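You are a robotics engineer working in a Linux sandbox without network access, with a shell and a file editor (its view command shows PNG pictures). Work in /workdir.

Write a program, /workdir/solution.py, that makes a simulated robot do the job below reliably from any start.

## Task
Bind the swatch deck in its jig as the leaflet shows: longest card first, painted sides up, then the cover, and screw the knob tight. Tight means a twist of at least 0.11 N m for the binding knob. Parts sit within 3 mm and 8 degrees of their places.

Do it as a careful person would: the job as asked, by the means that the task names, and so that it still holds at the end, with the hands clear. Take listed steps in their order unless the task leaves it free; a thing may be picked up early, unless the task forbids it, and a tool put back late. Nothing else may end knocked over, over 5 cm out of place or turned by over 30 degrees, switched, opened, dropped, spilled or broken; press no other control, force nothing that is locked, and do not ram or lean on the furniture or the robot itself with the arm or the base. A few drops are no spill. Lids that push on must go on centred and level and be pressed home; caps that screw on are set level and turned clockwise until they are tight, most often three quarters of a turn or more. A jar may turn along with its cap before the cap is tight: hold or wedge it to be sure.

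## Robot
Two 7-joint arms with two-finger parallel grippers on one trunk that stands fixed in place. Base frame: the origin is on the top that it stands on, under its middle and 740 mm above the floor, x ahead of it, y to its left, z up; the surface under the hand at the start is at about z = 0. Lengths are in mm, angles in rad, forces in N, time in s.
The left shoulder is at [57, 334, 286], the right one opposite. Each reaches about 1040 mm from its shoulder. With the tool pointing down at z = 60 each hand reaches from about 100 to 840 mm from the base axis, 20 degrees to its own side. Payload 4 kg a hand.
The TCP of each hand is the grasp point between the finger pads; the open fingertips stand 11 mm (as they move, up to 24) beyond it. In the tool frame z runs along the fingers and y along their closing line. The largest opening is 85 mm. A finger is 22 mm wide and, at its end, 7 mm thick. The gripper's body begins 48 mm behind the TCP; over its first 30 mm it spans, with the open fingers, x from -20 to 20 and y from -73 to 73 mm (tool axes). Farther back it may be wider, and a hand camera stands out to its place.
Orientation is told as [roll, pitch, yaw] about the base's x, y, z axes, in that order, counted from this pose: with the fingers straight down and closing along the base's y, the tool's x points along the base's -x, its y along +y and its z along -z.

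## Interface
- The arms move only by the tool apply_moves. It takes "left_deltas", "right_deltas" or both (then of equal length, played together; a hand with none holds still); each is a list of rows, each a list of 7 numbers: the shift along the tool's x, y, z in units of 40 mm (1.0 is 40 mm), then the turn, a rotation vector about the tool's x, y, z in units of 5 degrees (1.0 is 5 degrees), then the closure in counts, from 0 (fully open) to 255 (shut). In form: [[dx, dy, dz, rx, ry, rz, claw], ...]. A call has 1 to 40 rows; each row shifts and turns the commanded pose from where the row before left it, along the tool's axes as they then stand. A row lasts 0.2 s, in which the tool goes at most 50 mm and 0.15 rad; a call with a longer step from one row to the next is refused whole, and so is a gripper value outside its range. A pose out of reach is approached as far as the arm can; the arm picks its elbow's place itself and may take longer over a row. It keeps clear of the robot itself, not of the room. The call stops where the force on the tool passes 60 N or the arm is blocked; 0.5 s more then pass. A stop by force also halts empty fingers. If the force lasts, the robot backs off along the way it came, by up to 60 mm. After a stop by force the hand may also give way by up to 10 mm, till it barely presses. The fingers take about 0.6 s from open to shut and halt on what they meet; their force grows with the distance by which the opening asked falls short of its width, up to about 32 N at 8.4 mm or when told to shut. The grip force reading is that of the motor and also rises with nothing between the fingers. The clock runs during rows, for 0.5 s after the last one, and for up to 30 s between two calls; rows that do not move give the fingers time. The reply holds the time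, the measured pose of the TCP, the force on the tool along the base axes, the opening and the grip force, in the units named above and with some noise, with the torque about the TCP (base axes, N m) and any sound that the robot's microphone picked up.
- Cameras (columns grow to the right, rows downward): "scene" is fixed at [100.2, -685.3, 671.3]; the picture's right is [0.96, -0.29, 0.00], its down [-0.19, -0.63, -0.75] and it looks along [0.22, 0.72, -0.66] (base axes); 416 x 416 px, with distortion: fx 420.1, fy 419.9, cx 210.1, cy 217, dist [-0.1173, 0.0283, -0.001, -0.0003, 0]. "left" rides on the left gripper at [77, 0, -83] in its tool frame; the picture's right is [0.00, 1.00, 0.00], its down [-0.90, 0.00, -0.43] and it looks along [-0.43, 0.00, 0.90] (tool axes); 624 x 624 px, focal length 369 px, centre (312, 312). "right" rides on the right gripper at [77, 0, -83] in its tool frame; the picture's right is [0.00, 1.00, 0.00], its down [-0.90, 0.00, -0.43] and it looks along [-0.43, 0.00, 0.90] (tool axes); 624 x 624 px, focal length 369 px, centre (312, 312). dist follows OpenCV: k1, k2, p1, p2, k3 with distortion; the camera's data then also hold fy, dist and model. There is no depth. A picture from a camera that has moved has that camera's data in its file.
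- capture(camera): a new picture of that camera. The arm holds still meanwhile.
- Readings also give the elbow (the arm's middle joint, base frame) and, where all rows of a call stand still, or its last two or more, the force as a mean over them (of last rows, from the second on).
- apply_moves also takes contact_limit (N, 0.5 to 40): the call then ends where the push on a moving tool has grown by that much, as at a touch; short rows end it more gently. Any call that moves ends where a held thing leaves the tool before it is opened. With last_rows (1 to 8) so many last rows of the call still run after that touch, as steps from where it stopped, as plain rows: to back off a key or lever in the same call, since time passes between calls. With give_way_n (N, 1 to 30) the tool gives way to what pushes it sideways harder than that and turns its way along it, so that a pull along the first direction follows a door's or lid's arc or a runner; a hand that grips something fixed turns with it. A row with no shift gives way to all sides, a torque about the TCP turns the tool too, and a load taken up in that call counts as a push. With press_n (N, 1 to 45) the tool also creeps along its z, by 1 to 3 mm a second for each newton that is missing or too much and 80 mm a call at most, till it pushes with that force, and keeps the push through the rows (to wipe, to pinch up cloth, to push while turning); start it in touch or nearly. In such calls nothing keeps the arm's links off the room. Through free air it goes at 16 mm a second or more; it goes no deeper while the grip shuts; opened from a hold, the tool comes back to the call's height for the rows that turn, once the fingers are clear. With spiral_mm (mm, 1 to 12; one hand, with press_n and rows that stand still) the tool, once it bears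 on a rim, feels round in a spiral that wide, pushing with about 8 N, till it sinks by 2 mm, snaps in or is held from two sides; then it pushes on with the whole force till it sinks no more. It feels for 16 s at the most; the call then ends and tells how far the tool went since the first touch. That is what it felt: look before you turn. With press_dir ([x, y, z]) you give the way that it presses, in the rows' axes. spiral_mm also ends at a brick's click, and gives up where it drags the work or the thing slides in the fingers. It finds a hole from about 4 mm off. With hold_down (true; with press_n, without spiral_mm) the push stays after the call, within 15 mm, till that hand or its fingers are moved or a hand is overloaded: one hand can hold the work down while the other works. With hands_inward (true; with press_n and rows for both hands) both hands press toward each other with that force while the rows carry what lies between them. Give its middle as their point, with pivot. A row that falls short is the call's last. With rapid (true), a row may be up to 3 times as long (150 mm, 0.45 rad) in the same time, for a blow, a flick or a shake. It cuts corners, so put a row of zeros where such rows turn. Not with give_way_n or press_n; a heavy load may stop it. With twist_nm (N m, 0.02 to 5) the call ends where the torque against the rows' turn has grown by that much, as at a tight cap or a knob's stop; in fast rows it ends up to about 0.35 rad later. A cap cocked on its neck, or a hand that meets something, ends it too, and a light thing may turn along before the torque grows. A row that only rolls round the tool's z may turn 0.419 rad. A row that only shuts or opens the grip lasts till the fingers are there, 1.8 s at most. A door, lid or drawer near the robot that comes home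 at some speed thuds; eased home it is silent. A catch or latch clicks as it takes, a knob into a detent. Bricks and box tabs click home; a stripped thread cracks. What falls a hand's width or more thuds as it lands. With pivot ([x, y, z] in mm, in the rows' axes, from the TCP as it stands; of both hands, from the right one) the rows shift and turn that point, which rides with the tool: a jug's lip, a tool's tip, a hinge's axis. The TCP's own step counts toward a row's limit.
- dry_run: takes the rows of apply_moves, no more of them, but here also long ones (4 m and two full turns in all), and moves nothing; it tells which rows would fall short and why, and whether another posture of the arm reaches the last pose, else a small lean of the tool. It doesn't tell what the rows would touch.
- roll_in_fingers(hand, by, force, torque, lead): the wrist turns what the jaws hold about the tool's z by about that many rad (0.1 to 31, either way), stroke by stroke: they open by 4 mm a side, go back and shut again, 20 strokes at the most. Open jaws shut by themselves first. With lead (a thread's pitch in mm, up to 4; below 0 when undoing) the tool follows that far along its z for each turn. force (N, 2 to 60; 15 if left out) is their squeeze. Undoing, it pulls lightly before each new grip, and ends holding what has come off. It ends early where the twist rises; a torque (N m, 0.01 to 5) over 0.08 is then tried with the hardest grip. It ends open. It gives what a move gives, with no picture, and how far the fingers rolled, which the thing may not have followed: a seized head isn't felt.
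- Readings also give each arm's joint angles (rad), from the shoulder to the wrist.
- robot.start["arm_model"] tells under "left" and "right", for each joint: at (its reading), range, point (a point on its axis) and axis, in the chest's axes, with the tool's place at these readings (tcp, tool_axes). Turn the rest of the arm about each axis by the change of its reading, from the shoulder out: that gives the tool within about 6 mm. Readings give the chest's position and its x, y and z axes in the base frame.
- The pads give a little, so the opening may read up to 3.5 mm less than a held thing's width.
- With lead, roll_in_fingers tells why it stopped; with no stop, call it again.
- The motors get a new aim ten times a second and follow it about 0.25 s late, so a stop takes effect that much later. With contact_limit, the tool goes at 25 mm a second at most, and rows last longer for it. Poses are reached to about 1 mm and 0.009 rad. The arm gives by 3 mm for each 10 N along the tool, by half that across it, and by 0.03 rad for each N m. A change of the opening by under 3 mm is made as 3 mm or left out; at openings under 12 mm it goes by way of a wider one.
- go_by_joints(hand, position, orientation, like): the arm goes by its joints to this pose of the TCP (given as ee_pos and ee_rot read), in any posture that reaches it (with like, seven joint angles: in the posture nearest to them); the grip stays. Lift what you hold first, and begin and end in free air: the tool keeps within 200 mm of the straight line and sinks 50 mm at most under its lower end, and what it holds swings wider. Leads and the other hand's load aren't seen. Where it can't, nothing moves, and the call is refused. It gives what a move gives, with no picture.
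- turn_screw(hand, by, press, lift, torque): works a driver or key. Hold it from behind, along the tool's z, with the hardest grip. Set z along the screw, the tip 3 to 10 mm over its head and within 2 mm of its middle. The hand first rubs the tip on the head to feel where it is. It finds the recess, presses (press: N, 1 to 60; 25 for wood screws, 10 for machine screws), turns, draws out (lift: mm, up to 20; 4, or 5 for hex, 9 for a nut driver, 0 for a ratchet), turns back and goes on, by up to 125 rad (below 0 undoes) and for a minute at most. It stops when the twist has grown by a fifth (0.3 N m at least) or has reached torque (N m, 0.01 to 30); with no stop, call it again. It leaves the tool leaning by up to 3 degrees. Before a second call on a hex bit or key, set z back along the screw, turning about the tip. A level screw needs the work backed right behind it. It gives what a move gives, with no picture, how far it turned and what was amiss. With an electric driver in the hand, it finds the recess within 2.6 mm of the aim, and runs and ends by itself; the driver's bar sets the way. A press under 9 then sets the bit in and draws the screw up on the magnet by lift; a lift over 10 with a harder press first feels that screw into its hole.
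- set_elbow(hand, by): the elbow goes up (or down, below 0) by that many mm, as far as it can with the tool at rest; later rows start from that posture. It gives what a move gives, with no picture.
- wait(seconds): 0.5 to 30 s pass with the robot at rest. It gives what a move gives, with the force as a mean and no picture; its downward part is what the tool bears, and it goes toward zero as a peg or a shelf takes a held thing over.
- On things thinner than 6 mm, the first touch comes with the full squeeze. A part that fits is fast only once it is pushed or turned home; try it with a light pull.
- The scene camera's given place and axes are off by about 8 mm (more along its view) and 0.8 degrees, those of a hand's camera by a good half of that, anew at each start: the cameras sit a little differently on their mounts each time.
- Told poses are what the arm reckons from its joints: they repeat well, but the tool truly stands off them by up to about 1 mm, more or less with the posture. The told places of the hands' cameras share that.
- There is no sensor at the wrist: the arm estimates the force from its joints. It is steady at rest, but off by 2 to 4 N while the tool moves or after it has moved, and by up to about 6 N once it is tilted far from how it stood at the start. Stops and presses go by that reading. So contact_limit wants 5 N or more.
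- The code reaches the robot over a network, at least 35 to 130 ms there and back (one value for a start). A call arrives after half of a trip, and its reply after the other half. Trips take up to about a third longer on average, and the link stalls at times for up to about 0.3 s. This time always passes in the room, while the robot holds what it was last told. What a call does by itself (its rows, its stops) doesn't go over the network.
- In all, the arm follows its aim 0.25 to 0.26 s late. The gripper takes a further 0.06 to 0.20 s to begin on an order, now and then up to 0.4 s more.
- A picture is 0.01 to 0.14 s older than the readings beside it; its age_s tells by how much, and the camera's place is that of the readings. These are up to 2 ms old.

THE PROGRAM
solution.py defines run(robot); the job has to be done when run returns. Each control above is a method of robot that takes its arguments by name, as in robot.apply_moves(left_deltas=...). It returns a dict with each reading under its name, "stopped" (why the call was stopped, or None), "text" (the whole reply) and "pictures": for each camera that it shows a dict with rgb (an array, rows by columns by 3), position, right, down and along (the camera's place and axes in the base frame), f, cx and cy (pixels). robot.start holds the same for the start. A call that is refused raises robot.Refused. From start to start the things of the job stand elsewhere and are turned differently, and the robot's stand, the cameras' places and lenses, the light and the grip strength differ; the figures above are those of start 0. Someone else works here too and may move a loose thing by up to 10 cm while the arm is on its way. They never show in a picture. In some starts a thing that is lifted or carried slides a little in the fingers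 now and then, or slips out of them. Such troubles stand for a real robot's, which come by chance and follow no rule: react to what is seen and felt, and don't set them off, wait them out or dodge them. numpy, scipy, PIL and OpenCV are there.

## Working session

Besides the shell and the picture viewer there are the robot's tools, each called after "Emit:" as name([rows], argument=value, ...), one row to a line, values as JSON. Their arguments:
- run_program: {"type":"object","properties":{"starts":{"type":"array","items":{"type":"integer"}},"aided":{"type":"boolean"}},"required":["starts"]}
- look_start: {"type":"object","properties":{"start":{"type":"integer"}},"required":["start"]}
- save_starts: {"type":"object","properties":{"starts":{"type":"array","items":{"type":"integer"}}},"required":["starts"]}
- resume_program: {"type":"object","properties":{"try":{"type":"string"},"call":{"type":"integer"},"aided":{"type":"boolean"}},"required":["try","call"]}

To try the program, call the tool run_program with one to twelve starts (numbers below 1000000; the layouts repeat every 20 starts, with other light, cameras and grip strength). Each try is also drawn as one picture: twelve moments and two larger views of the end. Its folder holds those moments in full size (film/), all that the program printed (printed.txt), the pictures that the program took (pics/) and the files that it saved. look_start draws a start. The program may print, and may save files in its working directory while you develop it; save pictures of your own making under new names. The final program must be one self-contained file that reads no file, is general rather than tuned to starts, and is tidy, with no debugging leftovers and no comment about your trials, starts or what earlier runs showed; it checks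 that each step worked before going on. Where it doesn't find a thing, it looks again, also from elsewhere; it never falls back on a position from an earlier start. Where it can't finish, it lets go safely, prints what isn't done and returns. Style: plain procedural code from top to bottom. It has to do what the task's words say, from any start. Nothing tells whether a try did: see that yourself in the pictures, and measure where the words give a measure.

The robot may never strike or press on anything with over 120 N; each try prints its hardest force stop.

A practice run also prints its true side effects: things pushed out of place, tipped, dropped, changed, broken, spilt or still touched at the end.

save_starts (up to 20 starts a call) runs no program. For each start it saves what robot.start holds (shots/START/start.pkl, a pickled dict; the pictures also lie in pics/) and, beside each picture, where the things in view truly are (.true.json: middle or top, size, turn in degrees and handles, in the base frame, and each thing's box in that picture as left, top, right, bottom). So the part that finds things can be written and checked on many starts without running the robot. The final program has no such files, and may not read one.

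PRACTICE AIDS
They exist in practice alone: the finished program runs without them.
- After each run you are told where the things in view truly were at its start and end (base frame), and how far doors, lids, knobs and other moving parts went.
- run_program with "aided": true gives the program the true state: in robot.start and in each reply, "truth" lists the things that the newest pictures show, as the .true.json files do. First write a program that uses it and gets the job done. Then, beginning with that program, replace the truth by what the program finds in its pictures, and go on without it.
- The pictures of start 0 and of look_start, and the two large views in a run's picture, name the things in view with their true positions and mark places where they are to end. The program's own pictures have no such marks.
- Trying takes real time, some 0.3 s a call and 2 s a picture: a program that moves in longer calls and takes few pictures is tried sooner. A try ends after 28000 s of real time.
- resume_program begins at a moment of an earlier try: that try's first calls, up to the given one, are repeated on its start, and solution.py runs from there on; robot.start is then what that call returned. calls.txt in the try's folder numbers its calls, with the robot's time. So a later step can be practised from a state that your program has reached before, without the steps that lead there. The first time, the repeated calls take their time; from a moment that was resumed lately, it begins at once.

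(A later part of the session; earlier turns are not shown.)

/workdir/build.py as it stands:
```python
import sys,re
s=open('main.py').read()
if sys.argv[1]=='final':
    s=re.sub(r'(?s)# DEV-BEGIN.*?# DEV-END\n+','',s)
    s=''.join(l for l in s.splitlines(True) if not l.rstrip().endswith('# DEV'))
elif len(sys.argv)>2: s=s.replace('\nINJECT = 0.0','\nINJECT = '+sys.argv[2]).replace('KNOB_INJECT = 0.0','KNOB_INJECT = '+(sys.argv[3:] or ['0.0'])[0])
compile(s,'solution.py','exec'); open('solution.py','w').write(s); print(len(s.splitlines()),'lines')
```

```bash
cd /workdir && ls runs/099_start151; grep -il crack runs/099_*/* 2>/dev/null | head; tail -32 runs/099_start151/log.txt | cut -c1-260; tail -25 runs/099_start151/calls.txt | cut -c1-200
```

```text
calls.txt
film
film.png
log.pkl
log.txt
pics
printed.txt
solution.py
states.pkl
off [ 0.49 -0.34]
off [ 0.49 -0.04]
off [0.09 0.26]
  pic 73 t 504.0
stacked 47.0 0.81 49.4 0.61 
===== square
squeeze -44.0 35.9 18.7 [0.0, 0.5, 1.1]
squeeze -115.0 35.9 18.9 [2.2, 1.5, -0.3]
===== knob t 517.7
  pic 74 t 520.9
disc [409.5  -86.67  22.72] rpy [ 0.  0. -0.] share 1.00 marks 0.013 
  pic 75 t 524.5
post [ 374.98 -107.55   55.  ] r 2.69 share 0.98 eye [ 375.82 -107.39  155.5 ]
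  pic 76 t 527.5
disc [409.35 -86.43  23.14] rpy [ 0.   -0.    0.02] share 0.88 marks 0.008 
knob grasp [409.46 -86.7   34.  ] rpy [ 0.  0. 15.] clearance 6.872139571715628
grip 21.5
  pic 77 t 537.6
disc [ 374.95 -108.06   86.41] rpy [-0.62  0.03 -0.  ] share 0.78 marks 0.008 
knob held [-0.55 -0.54 -0.4 ] rpy [-0.5   0.03  0.11]
   MOVE [ 375.26 -107.55   77.4 ] rpy [0.   0.   0.05] err [ 0.16  0.45 -5.7 ] [2.   0.   2.92] [1.1, -0.7, -0.2] stopped in row 9 (right hand): the force on the tool changed by as much as was asked; the commanded pose now lies on the row's line, as far along 
seat -1.295252568619432 True
roll 12.566 5 None [ 374.3 -107.4   81.2] rpy [ -0.57  -0.29 179.62] [-0.9, -0.8, -0.3] 31.8
roll 12.566 5 None [ 373.6 -108.2   80.2] rpy [-0.29 -1.32 -0.63] [-0.3, -1.1, -1.0] 31.8
roll 8.308 5 the twist at the wrist rose to the torque asked for [ 373.8 -107.4   79.5] rpy [ -1.78   0.8  102.67] [-0.3, -0.2, 0.2] 31.8
roll 0.035 2 the twist at the wrist rose to the torque asked for [ 373.9 -107.5   79.5] rpy [-1.55  0.57 91.39] [-0.3, 0.4, 0.4] 31.8
  pic 78 t 714.2
disc [ 374.2  -107.37   67.96] rpy [-0.    0.   -0.03] share 0.84 marks 0.007 
deck [-0.78  0.05  0.  ] rpy [ 0.    0.   -1.49] score 0.96 knob [-0.78  0.18  0.96] 
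squeeze -44.0 36.3 18.4 [0.1, 3.8, 0.4]
squeeze -115.0 36.3 18.6 [-1.2, 1.2, 0.4]
  pic 79 t 732.0
442 539.1 s apply_moves
443 541.4 s apply_moves
444 590.4 s roll_in_fingers
445 591.5 s apply_moves
446 640.4 s roll_in_fingers
447 641.2 s apply_moves
448 693.0 s roll_in_fingers
449 704.5 s roll_in_fingers
450 713.1 s apply_moves
451 714.2 s wait
452 714.3 s capture
453 716.4 s apply_moves
454 718.9 s apply_moves
455 719.9 s apply_moves
456 721.0 s apply_moves
457 722.0 s apply_moves
458 723.4 s apply_moves
459 726.0 s apply_moves
460 727.0 s apply_moves
461 728.0 s apply_moves
462 729.0 s apply_moves
463 730.9 s apply_moves
464 732.0 s wait
465 732.1 s capture
466 733.4 s apply_moves
```

```bash
cd /workdir && cp main.py main_v19.py && python3 build.py final && awk 'length>120{print FILENAME": "FNR": "length}' solution.py; grep -nE "note\(|mark\(|inject|truth|DEV|pickle|open\(|print\(" solution.py; grep -n "#" solution.py; sed -n 36,56p solution.py; tail -40 solution.py
```

```text
1248 lines
1243:        print("The deck is bound and the knob is tight.")
1245:        print(f"Not done: {trouble}. Not fitted: {', '.join(left_to_do) or 'nothing'}.")
13:# The kit: sizes, heights over the table, and the twist asked of the knob.
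29:# The robot: the hand's geometry, and how it travels and looks (viewpoints are in the jig's frame).
48:# Poses
102:# Pictures
257:        # A dark part is darker than what lies behind it, but lighter than its own side wall.
445:# The hand
480:    # Rows count from the commanded pose, which no reading tells: follow it, corrected a little each time.
557:# Getting ready
643:# Cards and cover
725:        # The cards look much alike: near the post, the one on top of the stack must match clearly worse.
876:        # The arm ignores steps under a millimetre, so each correction goes by way of a small lift.
984:# The knob
1132:            # It is on the post already, and lifting it would take the deck along.
1159:            # It binds early: ease it off, and centre the parts under it.
LEANS = np.radians([0, 8, 14, 20, 28])
CLEAR_SPOT, CLEAR_SPOT_YAW, CLEAR_SPOT_LEAN = (55.0, -28.0), np.radians(-100), np.radians(63)
TRAVEL_Z = 95.0
MIDDLE_YAW = -1.45
VIEWPOINTS = ([(-5, -150), (-5, 110)], [(-70, -250), (-70, 0), (-70, 200)], [(-5, -250), (-5, -20), (-5, 200)])
WORK_POSTURE = [0.0, 0.33, -0.66, 1.45, 0.2, 1.43, 2.49]


class NotDone(Exception):
    """A step could not be finished."""


# Poses

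def nudges(steps):
    """Poses from rows of shift and rotation vector."""
    steps = np.asarray(steps, float)
    poses = np.tile(np.eye(4), steps.shape[:-1] + (1, 1))
    poses[..., :3, :3] = Rotation.from_rotvec(steps[..., 3:]).as_matrix()
    poses[..., :3, 3] = steps[..., :3]
    return poses
            return True
        reseat_deck(hand, bench, deck)
    raise NotDone("the bound deck lies askew in its jig")


def fit_knob(hand, bench):
    """Fetches the knob, screws it tight and squares the deck, and tries again until it is seen home."""
    for _ in range(2):
        place_knob(hand, bench)
        if screw_knob(hand, bench) and square_deck(hand, bench):
            return
    raise NotDone("the knob could not be screwed on")


def bind_deck(hand, left_to_do):
    """Does the steps in their order, and strikes each off the list."""
    parts = [dict(part, riser=None, place=None, face=None) for part in CARDS + [COVER]]
    bench = survey(hand, parts)
    measure_post(hand, bench)
    for part in parts:
        stack_part(hand, bench, part)
        bench.update(top=bench["top"] + part["thick"], top_part=part)
        left_to_do.remove(part["name"])
    align_sides(hand, bench)
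    fit_knob(hand, bench)
    left_to_do.remove("knob")


def run(robot):
    hand = dict(robot=robot, reading=robot.start, aim=tool_pose(robot.start), claw=0, mount=np.eye(4), gripped_at=None)
    left_to_do = [part["name"] for part in CARDS + [COVER]] + ["knob"]
    try:
        make_room(hand)
        bind_deck(hand, left_to_do)
        print("The deck is bound and the knob is tight.")
    except (NotDone, robot.Refused) as trouble:
        print(f"Not done: {trouble}. Not fitted: {', '.join(left_to_do) or 'nothing'}.")
        if hand["claw"] == claw_for(0) and hand["gripped_at"] is not None and not holds(hand, 0):
            lay_down(hand, hand["gripped_at"])
    move(hand, shift(z=max(0, 200 - hand["aim"][2, 3])) @ hand["aim"])
```

Emit:
run_program(starts=[156,157,158,159,160,161,162,163,164,165,166,167])

```text
start 156: the program ran to its end; ended at 593 s after 411 calls; force stops 0; side effects: none; picture: runs/100_start156/film.png
truly, at the start (base frame, mm): umber swatch card middle [354.0, -23.0, 15.0], turned -90.0 degrees; sienna swatch card middle [254.0, -257.0, 15.0], turned -90.0 degrees; sap swatch card middle [362.0, -389.0, 15.0], turned -90.0 degrees; leaf swatch card middle [366.0, 109.0, 15.0], turned -90.0 degrees; viridian swatch card middle [370.0, -191.0, 15.0], turned -90.0 degrees; cerulean swatch card middle [374.0, -323.0, 15.0], turned -90.0 degrees; ultramarine swatch card middle [234.0, 43.0, 15.0], turned -90.0 degrees; violet swatch card middle [382.0, 43.0, 15.0], turned -90.0 degrees; rose swatch card middle [226.0, -323.0, 15.0], turned -90.0 degrees; alizarin swatch card middle [222.0, -191.0, 15.0], turned -90.0 degrees; burnt orange swatch card middle [218.0, 109.0, 15.0], turned -90.0 degrees; gold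 swatch card middle [214.0, -389.0, 15.0], turned -90.0 degrees; lemon swatch card middle [402.0, -257.0, 15.0], turned -90.0 degrees; deck cover middle [207.0, -23.0, 16.0], turned -90.0 degrees; binding knob middle [429.0, -107.0, 15.0], turned 90.0 degrees; swatch leaflet middle [574.0, -127.0, 133.0], turned -91.0 degrees
truly, at the end (base frame, mm): umber swatch card middle [301.0, -106.0, 23.0], turned -90.0 degrees; sienna swatch card middle [305.0, -106.0, 25.0], turned -90.0 degrees; sap swatch card middle [309.0, -106.0, 27.0], turned -90.0 degrees; leaf swatch card middle [313.0, -107.0, 29.0], turned -90.0 degrees; viridian swatch card middle [317.0, -106.0, 31.0], turned -90.0 degrees; cerulean swatch card middle [321.0, -106.0, 33.0], turned -90.0 degrees; ultramarine swatch card middle [325.0, -106.0, 35.0], turned -90.0 degrees; violet swatch card middle [329.0, -107.0, 37.0], turned -89.0 degrees; rose swatch card middle [333.0, -107.0, 39.0], turned -89.0 degrees; alizarin swatch card middle [337.0, -107.0, 41.0], turned -89.0 degrees; burnt orange swatch card middle [341.0, -107.0, 43.0], turned -89.0 degrees; gold swatch card middle [345.0, -106.0, 45.0], turned -90.0 degrees; lemon swatch card middle [349.0, -106.0, 47.0], turned -89.0 degrees; deck cover middle [354.0, -106.0, 49.0], turned -89.0 degrees; binding knob middle [374.0, -106.0, 59.0], turned -52.0 degrees; deck back middle [297.0, -106.0, 37.0], turned -90.0 degrees
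The deck is bound and the knob is tight.

start 157: the program ran to its end; ended at 597 s after 415 calls; force stops 0; side effects: none; picture: runs/100_start157/film.png
truly, at the start (base frame, mm): umber swatch card middle [304.0, 127.0, 15.0], turned -90.0 degrees; sienna swatch card middle [204.0, -107.0, 15.0], turned -90.0 degrees; sap swatch card middle [312.0, -239.0, 15.0], turned -90.0 degrees; leaf swatch card middle [316.0, 259.0, 15.0], turned -90.0 degrees; viridian swatch card middle [320.0, -41.0, 15.0], turned -90.0 degrees; cerulean swatch card middle [324.0, -173.0, 15.0], turned -90.0 degrees; ultramarine swatch card middle [184.0, 193.0, 15.0], turned -90.0 degrees; violet swatch card middle [332.0, 193.0, 15.0], turned -90.0 degrees; rose swatch card middle [176.0, -173.0, 15.0], turned -90.0 degrees; alizarin swatch card middle [172.0, -41.0, 15.0], turned -90.0 degrees; burnt orange swatch card middle [168.0, 259.0, 15.0], turned -90.0 degrees; gold swatch card middle [164.0, -239.0, 15.0], turned -90.0 degrees; lemon swatch card middle [352.0, -107.0, 15.0], turned -90.0 degrees; deck cover middle [157.0, 127.0, 16.0], turned -90.0 degrees; binding knob middle [372.0, 53.0, 15.0], turned -41.0 degrees; swatch leaflet middle [534.0, -2.0, 133.0], turned -90.0 degrees
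truly, at the end (base frame, mm): umber swatch card middle [252.0, 42.0, 23.0], turned -90.0 degrees; sienna swatch card middle [256.0, 42.0, 25.0], turned -90.0 degrees; sap swatch card middle [260.0, 42.0, 27.0], turned -90.0 degrees; leaf swatch card middle [264.0, 43.0, 29.0], turned -90.0 degrees; viridian swatch card middle [268.0, 42.0, 31.0], turned -90.0 degrees; cerulean swatch card middle [272.0, 42.0, 33.0], turned -90.0 degrees; ultramarine swatch card middle [276.0, 43.0, 35.0], turned -90.0 degrees; violet swatch card middle [281.0, 43.0, 37.0], turned -89.0 degrees; rose swatch card middle [284.0, 43.0, 39.0], turned -89.0 degrees; alizarin swatch card middle [288.0, 43.0, 41.0], turned -90.0 degrees; burnt orange swatch card middle [292.0, 43.0, 43.0], turned -89.0 degrees; gold swatch card middle [296.0, 43.0, 45.0], turned -89.0 degrees; lemon swatch card middle [300.0, 43.0, 47.0], turned -89.0 degrees; deck cover middle [304.0, 43.0, 49.0], turned -90.0 degrees; binding knob middle [325.0, 43.0, 59.0], turned -173.0 degrees; deck back middle [248.0, 42.0, 37.0], turned -90.0 degrees
The deck is bound and the knob is tight.

start 158: the program ran to its end; ended at 607 s after 422 calls; force stops 0; side effects: none; picture: runs/100_start158/film.png
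truly, at the start (base frame, mm): umber swatch card middle [354.0, 27.0, 15.0], turned -90.0 degrees; sienna swatch card middle [254.0, -207.0, 15.0], turned -90.0 degrees; sap swatch card middle [362.0, -339.0, 15.0], turned -90.0 degrees; leaf swatch card middle [366.0, 159.0, 15.0], turned -90.0 degrees; viridian swatch card middle [370.0, -141.0, 15.0], turned -90.0 degrees; cerulean swatch card middle [374.0, -273.0, 15.0], turned -90.0 degrees; ultramarine swatch card middle [234.0, 93.0, 15.0], turned -90.0 degrees; violet swatch card middle [382.0, 93.0, 15.0], turned -90.0 degrees; rose swatch card middle [226.0, -273.0, 15.0], turned -90.0 degrees; alizarin swatch card middle [222.0, -141.0, 15.0], turned -90.0 degrees; burnt orange swatch card middle [218.0, 159.0, 15.0], turned -90.0 degrees; gold swatch card middle [214.0, -339.0, 15.0], turned -90.0 degrees; lemon swatch card middle [402.0, -207.0, 15.0], turned -90.0 degrees; deck cover middle [207.0, 27.0, 16.0], turned -90.0 degrees; binding knob middle [420.0, -76.0, 15.0], turned -13.0 degrees; swatch leaflet middle [577.0, -43.0, 133.0], turned -91.0 degrees
truly, at the end (base frame, mm): umber swatch card middle [302.0, -58.0, 23.0], turned -90.0 degrees; sienna swatch card middle [306.0, -58.0, 25.0], turned -90.0 degrees; sap swatch card middle [310.0, -58.0, 27.0], turned -90.0 degrees; leaf swatch card middle [314.0, -58.0, 29.0], turned -90.0 degrees; viridian swatch card middle [317.0, -58.0, 31.0], turned -90.0 degrees; cerulean swatch card middle [321.0, -58.0, 33.0], turned -90.0 degrees; ultramarine swatch card middle [326.0, -58.0, 35.0], turned -90.0 degrees; violet swatch card middle [330.0, -58.0, 37.0], turned -90.0 degrees; rose swatch card middle [333.0, -58.0, 39.0], turned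 -90.0 degrees; alizarin swatch card middle [337.0, -58.0, 41.0], turned -90.0 degrees; burnt orange swatch card middle [341.0, -58.0, 43.0], turned -90.0 degrees; gold swatch card middle [345.0, -58.0, 45.0], turned -90.0 degrees; lemon swatch card middle [349.0, -58.0, 47.0], turned -90.0 degrees; deck cover middle [354.0, -57.0, 49.0], turned -90.0 degrees; binding knob middle [375.0, -57.0, 59.0], turned -149.0 degrees; deck back middle [298.0, -58.0, 37.0], turned -89.0 degrees
The deck is bound and the knob is tight.

start 159: the program ran to its end; ended at 610 s after 406 calls; force stops 0; side effects: none; picture: runs/100_start159/film.png
truly, at the start (base frame, mm): umber swatch card middle [354.0, 27.0, 15.0], turned -90.0 degrees; sienna swatch card middle [254.0, -207.0, 15.0], turned -90.0 degrees; sap swatch card middle [362.0, -339.0, 15.0], turned -90.0 degrees; leaf swatch card middle [366.0, 159.0, 15.0], turned -90.0 degrees; viridian swatch card middle [370.0, -141.0, 15.0], turned -90.0 degrees; cerulean swatch card middle [374.0, -273.0, 15.0], turned -90.0 degrees; ultramarine swatch card middle [234.0, 93.0, 15.0], turned -90.0 degrees; violet swatch card middle [382.0, 93.0, 15.0], turned -90.0 degrees; rose swatch card middle [226.0, -273.0, 15.0], turned -90.0 degrees; alizarin swatch card middle [222.0, -141.0, 15.0], turned -90.0 degrees; burnt orange swatch card middle [218.0, 159.0, 15.0], turned -90.0 degrees; gold swatch card middle [214.0, -339.0, 15.0], turned -90.0 degrees; lemon swatch card middle [402.0, -207.0, 15.0], turned -90.0 degrees; deck cover middle [207.0, 27.0, 16.0], turned -90.0 degrees; binding knob middle [415.0, -84.0, 15.0], turned 9.0 degrees; swatch leaflet middle [578.0, -127.0, 133.0], turned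 -89.0 degrees
truly, at the end (base frame, mm): umber swatch card middle [303.0, -58.0, 23.0], turned -90.0 degrees; sienna swatch card middle [307.0, -58.0, 25.0], turned -90.0 degrees; sap swatch card middle [311.0, -57.0, 27.0], turned -90.0 degrees; leaf swatch card middle [315.0, -58.0, 29.0], turned -90.0 degrees; viridian swatch card middle [319.0, -58.0, 31.0], turned -90.0 degrees; cerulean swatch card middle [323.0, -58.0, 33.0], turned -90.0 degrees; ultramarine swatch card middle [327.0, -58.0, 35.0], turned -90.0 degrees; violet swatch card middle [331.0, -57.0, 37.0], turned -90.0 degrees; rose swatch card middle [335.0, -57.0, 39.0], turned -91.0 degrees; alizarin swatch card middle [339.0, -57.0, 41.0], turned -91.0 degrees; burnt orange swatch card middle [343.0, -57.0, 43.0], turned -90.0 degrees; gold swatch card middle [347.0, -57.0, 45.0], turned -90.0 degrees; lemon swatch card middle [351.0, -57.0, 47.0], turned -90.0 degrees; deck cover middle [356.0, -57.0, 49.0], turned -90.0 degrees; binding knob middle [375.0, -57.0, 59.0], turned -128.0 degrees; deck back middle [298.0, -58.0, 37.0], turned -90.0 degrees
The deck is bound and the knob is tight.

start 160: the program ran to its end; ended at 592 s after 399 calls; force stops 0; side effects: none; picture: runs/100_start160/film.png
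truly, at the start (base frame, mm): umber swatch card middle [404.0, 77.0, 15.0], turned -90.0 degrees; sienna swatch card middle [304.0, -157.0, 15.0], turned -90.0 degrees; sap swatch card middle [412.0, -289.0, 15.0], turned -90.0 degrees; leaf swatch card middle [416.0, 209.0, 15.0], turned -90.0 degrees; viridian swatch card middle [420.0, -91.0, 15.0], turned -90.0 degrees; cerulean swatch card middle [424.0, -223.0, 15.0], turned -90.0 degrees; ultramarine swatch card middle [284.0, 143.0, 15.0], turned -90.0 degrees; violet swatch card middle [432.0, 143.0, 15.0], turned -90.0 degrees; rose swatch card middle [276.0, -223.0, 15.0], turned -90.0 degrees; alizarin swatch card middle [272.0, -91.0, 15.0], turned -90.0 degrees; burnt orange swatch card middle [268.0, 209.0, 15.0], turned -90.0 degrees; gold swatch card middle [264.0, -289.0, 15.0], turned -90.0 degrees; lemon swatch card middle [452.0, -157.0, 15.0], turned -90.0 degrees; deck cover middle [257.0, 77.0, 16.0], turned -90.0 degrees; binding knob middle [491.0, 25.0, 15.0], turned 166.0 degrees; blue t-shirt middle [333.0, 375.0, 24.0], its own corners (two of the hem, then the upper outer ends) [[341.0, 345.0, 1.0], [353.0, 367.0, 1.0], [310.0, 424.0, 1.0], [414.0, 359.0, 7.0]], the middle of its top edge [273.0, 374.0, 10.0], 23% lying open
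truly, at the end (base frame, mm): umber swatch card middle [352.0, -8.0, 23.0], turned -89.0 degrees; sienna swatch card middle [356.0, -8.0, 25.0], turned -89.0 degrees; sap swatch card middle [359.0, -8.0, 27.0], turned -89.0 degrees; leaf swatch card middle [363.0, -8.0, 29.0], turned -89.0 degrees; viridian swatch card middle [368.0, -8.0, 31.0], turned -89.0 degrees; cerulean swatch card middle [372.0, -8.0, 33.0], turned -89.0 degrees; ultramarine swatch card middle [376.0, -8.0, 35.0], turned -89.0 degrees; violet swatch card middle [380.0, -7.0, 37.0], turned -90.0 degrees; rose swatch card middle [384.0, -7.0, 39.0], turned -90.0 degrees; alizarin swatch card middle [388.0, -7.0, 41.0], turned -90.0 degrees; burnt orange swatch card middle [392.0, -7.0, 43.0], turned -90.0 degrees; gold swatch card middle [396.0, -7.0, 45.0], turned -90.0 degrees; lemon swatch card middle [400.0, -7.0, 47.0], turned -89.0 degrees; deck cover middle [404.0, -7.0, 49.0], turned -89.0 degrees; binding knob middle [425.0, -7.0, 59.0], turned 30.0 degrees; deck back middle [348.0, -8.0, 37.0], turned -89.0 degrees
The deck is bound and the knob is tight.

start 161: the program ran to its end; ended at 597 s after 414 calls; force stops 0; side effects: none; picture: runs/100_start161/film.png
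truly, at the start (base frame, mm): umber swatch card middle [304.0, 127.0, 15.0], turned -90.0 degrees; sienna swatch card middle [204.0, -107.0, 15.0], turned -90.0 degrees; sap swatch card middle [312.0, -239.0, 15.0], turned -90.0 degrees; leaf swatch card middle [316.0, 259.0, 15.0], turned -90.0 degrees; viridian swatch card middle [320.0, -41.0, 15.0], turned -90.0 degrees; cerulean swatch card middle [324.0, -173.0, 15.0], turned -90.0 degrees; ultramarine swatch card middle [184.0, 193.0, 15.0], turned -90.0 degrees; violet swatch card middle [332.0, 193.0, 15.0], turned -90.0 degrees; rose swatch card middle [176.0, -173.0, 15.0], turned -90.0 degrees; alizarin swatch card middle [172.0, -41.0, 15.0], turned -90.0 degrees; burnt orange swatch card middle [168.0, 259.0, 15.0], turned -90.0 degrees; gold swatch card middle [164.0, -239.0, 15.0], turned -90.0 degrees; lemon swatch card middle [352.0, -107.0, 15.0], turned -90.0 degrees; deck cover middle [157.0, 127.0, 16.0], turned -90.0 degrees; binding knob middle [346.0, 84.0, 15.0], turned 0.0 degrees; swatch leaflet middle [522.0, 19.0, 133.0], turned -90.0 degrees
truly, at the end (base frame, mm): umber swatch card middle [251.0, 44.0, 23.0], turned -90.0 degrees; sienna swatch card middle [256.0, 44.0, 25.0], turned -90.0 degrees; sap swatch card middle [260.0, 44.0, 27.0], turned -90.0 degrees; leaf swatch card middle [264.0, 44.0, 29.0], turned -90.0 degrees; viridian swatch card middle [268.0, 44.0, 31.0], turned -90.0 degrees; cerulean swatch card middle [272.0, 44.0, 33.0], turned -90.0 degrees; ultramarine swatch card middle [276.0, 44.0, 35.0], turned -90.0 degrees; violet swatch card middle [280.0, 44.0, 37.0], turned -90.0 degrees; rose swatch card middle [284.0, 44.0, 39.0], turned -90.0 degrees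; alizarin swatch card middle [288.0, 44.0, 41.0], turned -90.0 degrees; burnt orange swatch card middle [292.0, 44.0, 43.0], turned -90.0 degrees; gold swatch card middle [296.0, 44.0, 45.0], turned -90.0 degrees; lemon swatch card middle [300.0, 44.0, 47.0], turned -90.0 degrees; deck cover middle [304.0, 44.0, 49.0], turned -90.0 degrees; binding knob middle [325.0, 44.0, 59.0], turned 170.0 degrees; deck back middle [248.0, 44.0, 37.0], turned -90.0 degrees
The deck is bound and the knob is tight.

start 162: the program ran to its end; ended at 629 s after 429 calls; force stops 0; side effects: none; picture: runs/100_start162/film.png
truly, at the start (base frame, mm): umber swatch card middle [354.0, 127.0, 15.0], turned -90.0 degrees; sienna swatch card middle [254.0, -107.0, 15.0], turned -90.0 degrees; sap swatch card middle [362.0, -239.0, 15.0], turned -90.0 degrees; leaf swatch card middle [366.0, 259.0, 15.0], turned -90.0 degrees; viridian swatch card middle [370.0, -41.0, 15.0], turned -90.0 degrees; cerulean swatch card middle [374.0, -173.0, 15.0], turned -90.0 degrees; ultramarine swatch card middle [234.0, 193.0, 15.0], turned -90.0 degrees; violet swatch card middle [382.0, 193.0, 15.0], turned -90.0 degrees; rose swatch card middle [226.0, -173.0, 15.0], turned -90.0 degrees; alizarin swatch card middle [222.0, -41.0, 15.0], turned -90.0 degrees; burnt orange swatch card middle [218.0, 259.0, 15.0], turned -90.0 degrees; gold swatch card middle [214.0, -239.0, 15.0], turned -90.0 degrees; lemon swatch card middle [402.0, -107.0, 15.0], turned -90.0 degrees; deck cover middle [207.0, 127.0, 16.0], turned -90.0 degrees; binding knob middle [429.0, 43.0, 15.0], turned 90.0 degrees; swatch leaflet middle [574.0, 27.0, 133.0], turned -88.0 degrees
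truly, at the end (base frame, mm): umber swatch card middle [302.0, 42.0, 23.0], turned -90.0 degrees; sienna swatch card middle [306.0, 42.0, 25.0], turned -90.0 degrees; sap swatch card middle [310.0, 42.0, 27.0], turned -90.0 degrees; leaf swatch card middle [314.0, 42.0, 29.0], turned -90.0 degrees; viridian swatch card middle [318.0, 42.0, 31.0], turned -90.0 degrees; cerulean swatch card middle [322.0, 42.0, 33.0], turned -90.0 degrees; ultramarine swatch card middle [326.0, 42.0, 35.0], turned -90.0 degrees; violet swatch card middle [330.0, 42.0, 37.0], turned -90.0 degrees; rose swatch card middle [334.0, 42.0, 39.0], turned -90.0 degrees; alizarin swatch card middle [338.0, 42.0, 41.0], turned -90.0 degrees; burnt orange swatch card middle [342.0, 43.0, 43.0], turned -90.0 degrees; gold swatch card middle [345.0, 43.0, 45.0], turned -90.0 degrees; lemon swatch card middle [349.0, 43.0, 47.0], turned -90.0 degrees; deck cover middle [354.0, 43.0, 49.0], turned -90.0 degrees; binding knob middle [375.0, 42.0, 59.0], turned -45.0 degrees; deck back middle [298.0, 42.0, 37.0], turned -90.0 degrees
The deck is bound and the knob is tight.

start 163: the program ran to its end; ended at 45 s after 33 calls; force stops 0; side effects: none; picture: runs/100_start163/film.png
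truly, at the start (base frame, mm): umber swatch card middle [354.0, -23.0, 15.0], turned -90.0 degrees; sienna swatch card middle [254.0, -257.0, 15.0], turned -90.0 degrees; sap swatch card middle [362.0, -389.0, 15.0], turned -90.0 degrees; leaf swatch card middle [366.0, 109.0, 15.0], turned -90.0 degrees; viridian swatch card middle [370.0, -191.0, 15.0], turned -90.0 degrees; cerulean swatch card middle [374.0, -323.0, 15.0], turned -90.0 degrees; ultramarine swatch card middle [234.0, 43.0, 15.0], turned -90.0 degrees; violet swatch card middle [382.0, 43.0, 15.0], turned -90.0 degrees; rose swatch card middle [226.0, -323.0, 15.0], turned -90.0 degrees; alizarin swatch card middle [222.0, -191.0, 15.0], turned -90.0 degrees; burnt orange swatch card middle [218.0, 109.0, 15.0], turned -90.0 degrees; gold swatch card middle [214.0, -389.0, 15.0], turned -90.0 degrees; lemon swatch card middle [402.0, -257.0, 15.0], turned -90.0 degrees; deck cover middle [207.0, -23.0, 16.0], turned -90.0 degrees; binding knob middle [434.0, -128.0, 15.0], turned -142.0 degrees; swatch leaflet middle [576.0, -175.0, 133.0], turned -90.0 degrees
truly, at the end (base frame, mm): umber swatch card middle [354.0, -23.0, 15.0], turned -90.0 degrees; sienna swatch card middle [254.0, -257.0, 15.0], turned -90.0 degrees; sap swatch card middle [362.0, -389.0, 15.0], turned -90.0 degrees; leaf swatch card middle [366.0, 109.0, 15.0], turned -90.0 degrees; viridian swatch card middle [370.0, -191.0, 15.0], turned -90.0 degrees; cerulean swatch card middle [374.0, -323.0, 15.0], turned -90.0 degrees; ultramarine swatch card middle [234.0, 43.0, 15.0], turned -90.0 degrees; violet swatch card middle [382.0, 43.0, 15.0], turned -90.0 degrees; rose swatch card middle [226.0, -323.0, 15.0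], turned -90.0 degrees; alizarin swatch card middle [222.0, -191.0, 15.0], turned -90.0 degrees; burnt orange swatch card middle [218.0, 109.0, 15.0], turned -90.0 degrees; gold swatch card middle [214.0, -389.0, 15.0], turned -90.0 degrees; lemon swatch card middle [402.0, -257.0, 15.0], turned -90.0 degrees; deck cover middle [207.0, -23.0, 16.0], turned -90.0 degrees; binding knob middle [434.0, -128.0, 15.0], turned -142.0 degrees; swatch leaflet middle [576.0, -175.0, 133.0], turned -90.0 degrees
Not done: the post was not found. Not fitted: 170 mm card, 162 mm card, 154 mm card, 146 mm card, 138 mm card, 130 mm card, 122 mm card, 114 mm card, 106 mm card, 98 mm card, 90 mm card, 82 mm card, 74 mm card, cover, knob.

start 164: the program ran to its end; ended at 631 s after 419 calls; force stops 0; side effects: none; picture: runs/100_start164/film.png
truly, at the start (base frame, mm): umber swatch card middle [404.0, 127.0, 15.0], turned -90.0 degrees; sienna swatch card middle [304.0, -107.0, 15.0], turned -90.0 degrees; sap swatch card middle [412.0, -239.0, 15.0], turned -90.0 degrees; leaf swatch card middle [416.0, 259.0, 15.0], turned -90.0 degrees; viridian swatch card middle [420.0, -41.0, 15.0], turned -90.0 degrees; cerulean swatch card middle [424.0, -173.0, 15.0], turned -90.0 degrees; ultramarine swatch card middle [284.0, 193.0, 15.0], turned -90.0 degrees; violet swatch card middle [432.0, 193.0, 15.0], turned -90.0 degrees; rose swatch card middle [276.0, -173.0, 15.0], turned -90.0 degrees; alizarin swatch card middle [272.0, -41.0, 15.0], turned -90.0 degrees; burnt orange swatch card middle [268.0, 259.0, 15.0], turned -90.0 degrees; gold swatch card middle [264.0, -239.0, 15.0], turned -90.0 degrees; lemon swatch card middle [452.0, -107.0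, 15.0], turned -90.0 degrees; deck cover middle [257.0, 127.0, 16.0], turned -90.0 degrees; binding knob middle [466.0, 50.0, 15.0], turned -122.0 degrees; swatch leaflet middle [625.0, 10.0, 133.0], turned -90.0 degrees
truly, at the end (base frame, mm): umber swatch card middle [351.0, 44.0, 23.0], turned -91.0 degrees; sienna swatch card middle [356.0, 44.0, 25.0], turned -91.0 degrees; sap swatch card middle [360.0, 44.0, 27.0], turned -91.0 degrees; leaf swatch card middle [364.0, 44.0, 29.0], turned -91.0 degrees; viridian swatch card middle [367.0, 44.0, 31.0], turned -91.0 degrees; cerulean swatch card middle [371.0, 44.0, 33.0], turned -91.0 degrees; ultramarine swatch card middle [375.0, 44.0, 35.0], turned -91.0 degrees; violet swatch card middle [379.0, 44.0, 37.0], turned -91.0 degrees; rose swatch card middle [383.0, 44.0, 39.0], turned -91.0 degrees; alizarin swatch card middle [387.0, 44.0, 41.0], turned -91.0 degrees; burnt orange swatch card middle [392.0, 44.0, 43.0], turned -90.0 degrees; gold swatch card middle [395.0, 44.0, 45.0], turned -90.0 degrees; lemon swatch card middle [400.0, 44.0, 47.0], turned -90.0 degrees; deck cover middle [404.0, 44.0, 49.0], turned -89.0 degrees; binding knob middle [425.0, 44.0, 59.0], turned 102.0 degrees; deck back middle [348.0, 45.0, 37.0], turned -90.0 degrees
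The deck is bound and the knob is tight.

start 165: the program ran to its end; ended at 577 s after 391 calls; force stops 0; side effects: none; picture: runs/100_start165/film.png
truly, at the start (base frame, mm): umber swatch card middle [404.0, 27.0, 15.0], turned -90.0 degrees; sienna swatch card middle [304.0, -207.0, 15.0], turned -90.0 degrees; sap swatch card middle [412.0, -339.0, 15.0], turned -90.0 degrees; leaf swatch card middle [416.0, 159.0, 15.0], turned -90.0 degrees; viridian swatch card middle [420.0, -141.0, 15.0], turned -90.0 degrees; cerulean swatch card middle [424.0, -273.0, 15.0], turned -90.0 degrees; ultramarine swatch card middle [284.0, 93.0, 15.0], turned -90.0 degrees; violet swatch card middle [432.0, 93.0, 15.0], turned -90.0 degrees; rose swatch card middle [276.0, -273.0, 15.0], turned -90.0 degrees; alizarin swatch card middle [272.0, -141.0, 15.0], turned -90.0 degrees; burnt orange swatch card middle [268.0, 159.0, 15.0], turned -90.0 degrees; gold swatch card middle [264.0, -339.0, 15.0], turned -90.0 degrees; lemon swatch card middle [452.0, -207.0, 15.0], turned -90.0 degrees; deck cover middle [257.0, 27.0, 16.0], turned -90.0 degrees; binding knob middle [479.0, -57.0, 15.0], turned 90.0 degrees; blue t-shirt middle [333.0, 325.0, 24.0], its own corners (two of the hem, then the upper outer ends) [[341.0, 295.0, 1.0], [353.0, 317.0, 1.0], [310.0, 374.0, 1.0], [414.0, 309.0, 7.0]], the middle of its top edge [273.0, 324.0, 10.0], 23% lying open
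truly, at the end (base frame, mm): umber swatch card middle [351.0, -57.0, 23.0], turned -90.0 degrees; sienna swatch card middle [355.0, -57.0, 25.0], turned -90.0 degrees; sap swatch card middle [360.0, -57.0, 27.0], turned -90.0 degrees; leaf swatch card middle [364.0, -57.0, 29.0], turned -90.0 degrees; viridian swatch card middle [367.0, -57.0, 31.0], turned -90.0 degrees; cerulean swatch card middle [371.0, -57.0, 33.0], turned -90.0 degrees; ultramarine swatch card middle [375.0, -57.0, 35.0], turned -90.0 degrees; violet swatch card middle [380.0, -57.0, 37.0], turned -89.0 degrees; rose swatch card middle [384.0, -57.0, 39.0], turned -89.0 degrees; alizarin swatch card middle [387.0, -57.0, 41.0], turned -89.0 degrees; burnt orange swatch card middle [392.0, -57.0, 43.0], turned -89.0 degrees; gold swatch card middle [396.0, -57.0, 45.0], turned -89.0 degrees; lemon swatch card middle [399.0, -57.0, 47.0], turned -90.0 degrees; deck cover middle [404.0, -57.0, 49.0], turned -90.0 degrees; binding knob middle [424.0, -57.0, 59.0], turned -40.0 degrees; deck back middle [347.0, -57.0, 37.0], turned -90.0 degrees
The deck is bound and the knob is tight.

start 166: the program ran to its end; ended at 577 s after 398 calls; force stops 0; side effects: none; picture: runs/100_start166/film.png
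truly, at the start (base frame, mm): umber swatch card middle [354.0, -23.0, 15.0], turned -90.0 degrees; sienna swatch card middle [254.0, -257.0, 15.0], turned -90.0 degrees; sap swatch card middle [362.0, -389.0, 15.0], turned -90.0 degrees; leaf swatch card middle [366.0, 109.0, 15.0], turned -90.0 degrees; viridian swatch card middle [370.0, -191.0, 15.0], turned -90.0 degrees; cerulean swatch card middle [374.0, -323.0, 15.0], turned -90.0 degrees; ultramarine swatch card middle [234.0, 43.0, 15.0], turned -90.0 degrees; violet swatch card middle [382.0, 43.0, 15.0], turned -90.0 degrees; rose swatch card middle [226.0, -323.0, 15.0], turned -90.0 degrees; alizarin swatch card middle [222.0, -191.0, 15.0], turned -90.0 degrees; burnt orange swatch card middle [218.0, 109.0, 15.0], turned -90.0 degrees; gold swatch card middle [214.0, -389.0, 15.0], turned -90.0 degrees; lemon swatch card middle [402.0, -257.0, 15.0], turned -90.0 degrees; deck cover middle [207.0, -23.0, 16.0], turned -90.0 degrees; binding knob middle [421.0, -136.0, 15.0], turned -30.0 degrees; swatch leaflet middle [570.0, -130.0, 133.0], turned -90.0 degrees
truly, at the end (base frame, mm): umber swatch card middle [302.0, -106.0, 23.0], turned -91.0 degrees; sienna swatch card middle [306.0, -106.0, 25.0], turned -91.0 degrees; sap swatch card middle [310.0, -106.0, 27.0], turned -91.0 degrees; leaf swatch card middle [314.0, -106.0, 29.0], turned -91.0 degrees; viridian swatch card middle [318.0, -106.0, 31.0], turned -91.0 degrees; cerulean swatch card middle [322.0, -106.0, 33.0], turned -91.0 degrees; ultramarine swatch card middle [326.0, -106.0, 35.0], turned -91.0 degrees; violet swatch card middle [330.0, -106.0, 37.0], turned -91.0 degrees; rose swatch card middle [334.0, -106.0,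 39.0], turned -91.0 degrees; alizarin swatch card middle [338.0, -106.0, 41.0], turned -91.0 degrees; burnt orange swatch card middle [342.0, -106.0, 43.0], turned -91.0 degrees; gold swatch card middle [346.0, -106.0, 45.0], turned -91.0 degrees; lemon swatch card middle [350.0, -106.0, 47.0], turned -91.0 degrees; deck cover middle [355.0, -106.0, 49.0], turned -91.0 degrees; binding knob middle [375.0, -107.0, 59.0], turned -172.0 degrees; deck back middle [298.0, -106.0, 37.0], turned -91.0 degrees
The deck is bound and the knob is tight.

start 167: the program ran to its end; ended at 644 s after 415 calls; force stops 0; side effects: none; picture: runs/100_start167/film.png
truly, at the start (base frame, mm): umber swatch card middle [404.0, 77.0, 15.0], turned -90.0 degrees; sienna swatch card middle [304.0, -157.0, 15.0], turned -90.0 degrees; sap swatch card middle [412.0, -289.0, 15.0], turned -90.0 degrees; leaf swatch card middle [416.0, 209.0, 15.0], turned -90.0 degrees; viridian swatch card middle [420.0, -91.0, 15.0], turned -90.0 degrees; cerulean swatch card middle [424.0, -223.0, 15.0], turned -90.0 degrees; ultramarine swatch card middle [284.0, 143.0, 15.0], turned -90.0 degrees; violet swatch card middle [432.0, 143.0, 15.0], turned -90.0 degrees; rose swatch card middle [276.0, -223.0, 15.0], turned -90.0 degrees; alizarin swatch card middle [272.0, -91.0, 15.0], turned -90.0 degrees; burnt orange swatch card middle [268.0, 209.0, 15.0], turned -90.0 degrees; gold swatch card middle [264.0, -289.0, 15.0], turned -90.0 degrees; lemon swatch card middle [452.0, -157.0, 15.0], turned -90.0 degrees; deck cover middle [257.0, 77.0, 16.0], turned -90.0 degrees; binding knob middle [479.0, -7.0, 15.0], turned 90.0 degrees; swatch leaflet middle [623.0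, -24.0, 133.0], turned -89.0 degrees
truly, at the end (base frame, mm): umber swatch card middle [353.0, -8.0, 23.0], turned -90.0 degrees; sienna swatch card middle [357.0, -8.0, 25.0], turned -90.0 degrees; sap swatch card middle [361.0, -8.0, 27.0], turned -90.0 degrees; leaf swatch card middle [365.0, -8.0, 29.0], turned -90.0 degrees; viridian swatch card middle [369.0, -8.0, 31.0], turned -90.0 degrees; cerulean swatch card middle [373.0, -8.0, 33.0], turned -90.0 degrees; ultramarine swatch card middle [377.0, -8.0, 35.0], turned -90.0 degrees; violet swatch card middle [381.0, -8.0, 37.0], turned -90.0 degrees; rose swatch card middle [385.0, -8.0, 39.0], turned -89.0 degrees; alizarin swatch card middle [389.0, -8.0, 41.0], turned -89.0 degrees; burnt orange swatch card middle [393.0, -8.0, 43.0], turned -89.0 degrees; gold swatch card middle [397.0, -8.0, 45.0], turned -90.0 degrees; lemon swatch card middle [401.0, -8.0, 47.0], turned -89.0 degrees; deck cover middle [406.0, -7.0, 49.0], turned -89.0 degrees; binding knob middle [425.0, -7.0, 59.0], turned -45.0 degrees; deck back middle [348.0, -8.0, 37.0], turned -89.0 degrees
The deck is bound and the knob is tight.
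```

```bash
cd /workdir; ls runs/100_start163 runs/100_start163/pics; cat runs/100_start163/calls.txt | tr '\n' ';'; cat data.py; cat mont.py
```

```text
runs/100_start163:
calls.txt
film
film.png
pics
printed.txt
solution.py

runs/100_start163/pics:
000_left.json
000_left.png
000_right.json
000_right.png
000_scene.json
000_scene.png
006_right.json
006_right.png
010_right.json
010_right.png
013_right.json
013_right.png
017_right.json
017_right.png
021_right.json
021_right.png
024_right.json
024_right.png
028_right.json
028_right.png
031_right.json
031_right.png
035_right.json
035_right.png
038_right.json
038_right.png
1 3.4 s apply_moves;2 6.7 s go_by_joints;3 7.8 s apply_moves;4 8.9 s wait;5 8.9 s capture;6 11.2 s apply_moves;7 12.2 s wait;8 12.3 s capture;9 14.8 s apply_moves;10 15.9 s wait;11 15.9 s capture;12 17.8 s apply_moves;13 18.8 s wait;14 18.8 s capture;15 22.4 s apply_moves;16 23.5 s wait;17 23.5 s capture;18 27.1 s apply_moves;19 28.2 s wait;20 28.2 s capture;21 35.9 s apply_moves;22 36.9 s wait;23 37.0 s capture;24 38.2 s apply_moves;25 39.2 s wait;26 39.3 s capture;27 40.5 s apply_moves;28 41.5 s wait;29 41.6 s capture;30 42.8 s apply_moves;31 43.8 s wait;32 43.9 s capture;33 45.3 s apply_moves;import pickle,glob,numpy as np
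from PIL import Image
def dataset(d):
    L=pickle.load(open(d+'/log.pkl','rb'))
    fs=[f for f in sorted(glob.glob(d+'/pics/*_right.png')) if not f.endswith('000_right.png')]
    L=[l for l in L if l['cam']=='right']
    assert len(fs)>=len(L),(len(fs),len(L))
    for l,f in zip(L,fs[len(fs)-len(L):]): l['file']=f
    return L
def pic(l):
    p=dict(l['pic']); p['rgb']=np.array(Image.open(l['file']).convert('RGB')); return p
RUNS=sorted(glob.glob('runs/011_start*'))
import sys
from PIL import Image
out=sys.argv[1]; cols=int(sys.argv[2]); fs=sys.argv[3:]
ims=[Image.open(f).convert('RGB') for f in fs]
w=max(i.width for i in ims); h=max(i.height for i in ims)
im=Image.new('RGB',(w*cols,h*((len(ims)+cols-1)//cols)))
for k,i in enumerate(ims): im.paste(i,((k%cols)*w,(k//cols)*h))
im.save(out)
```

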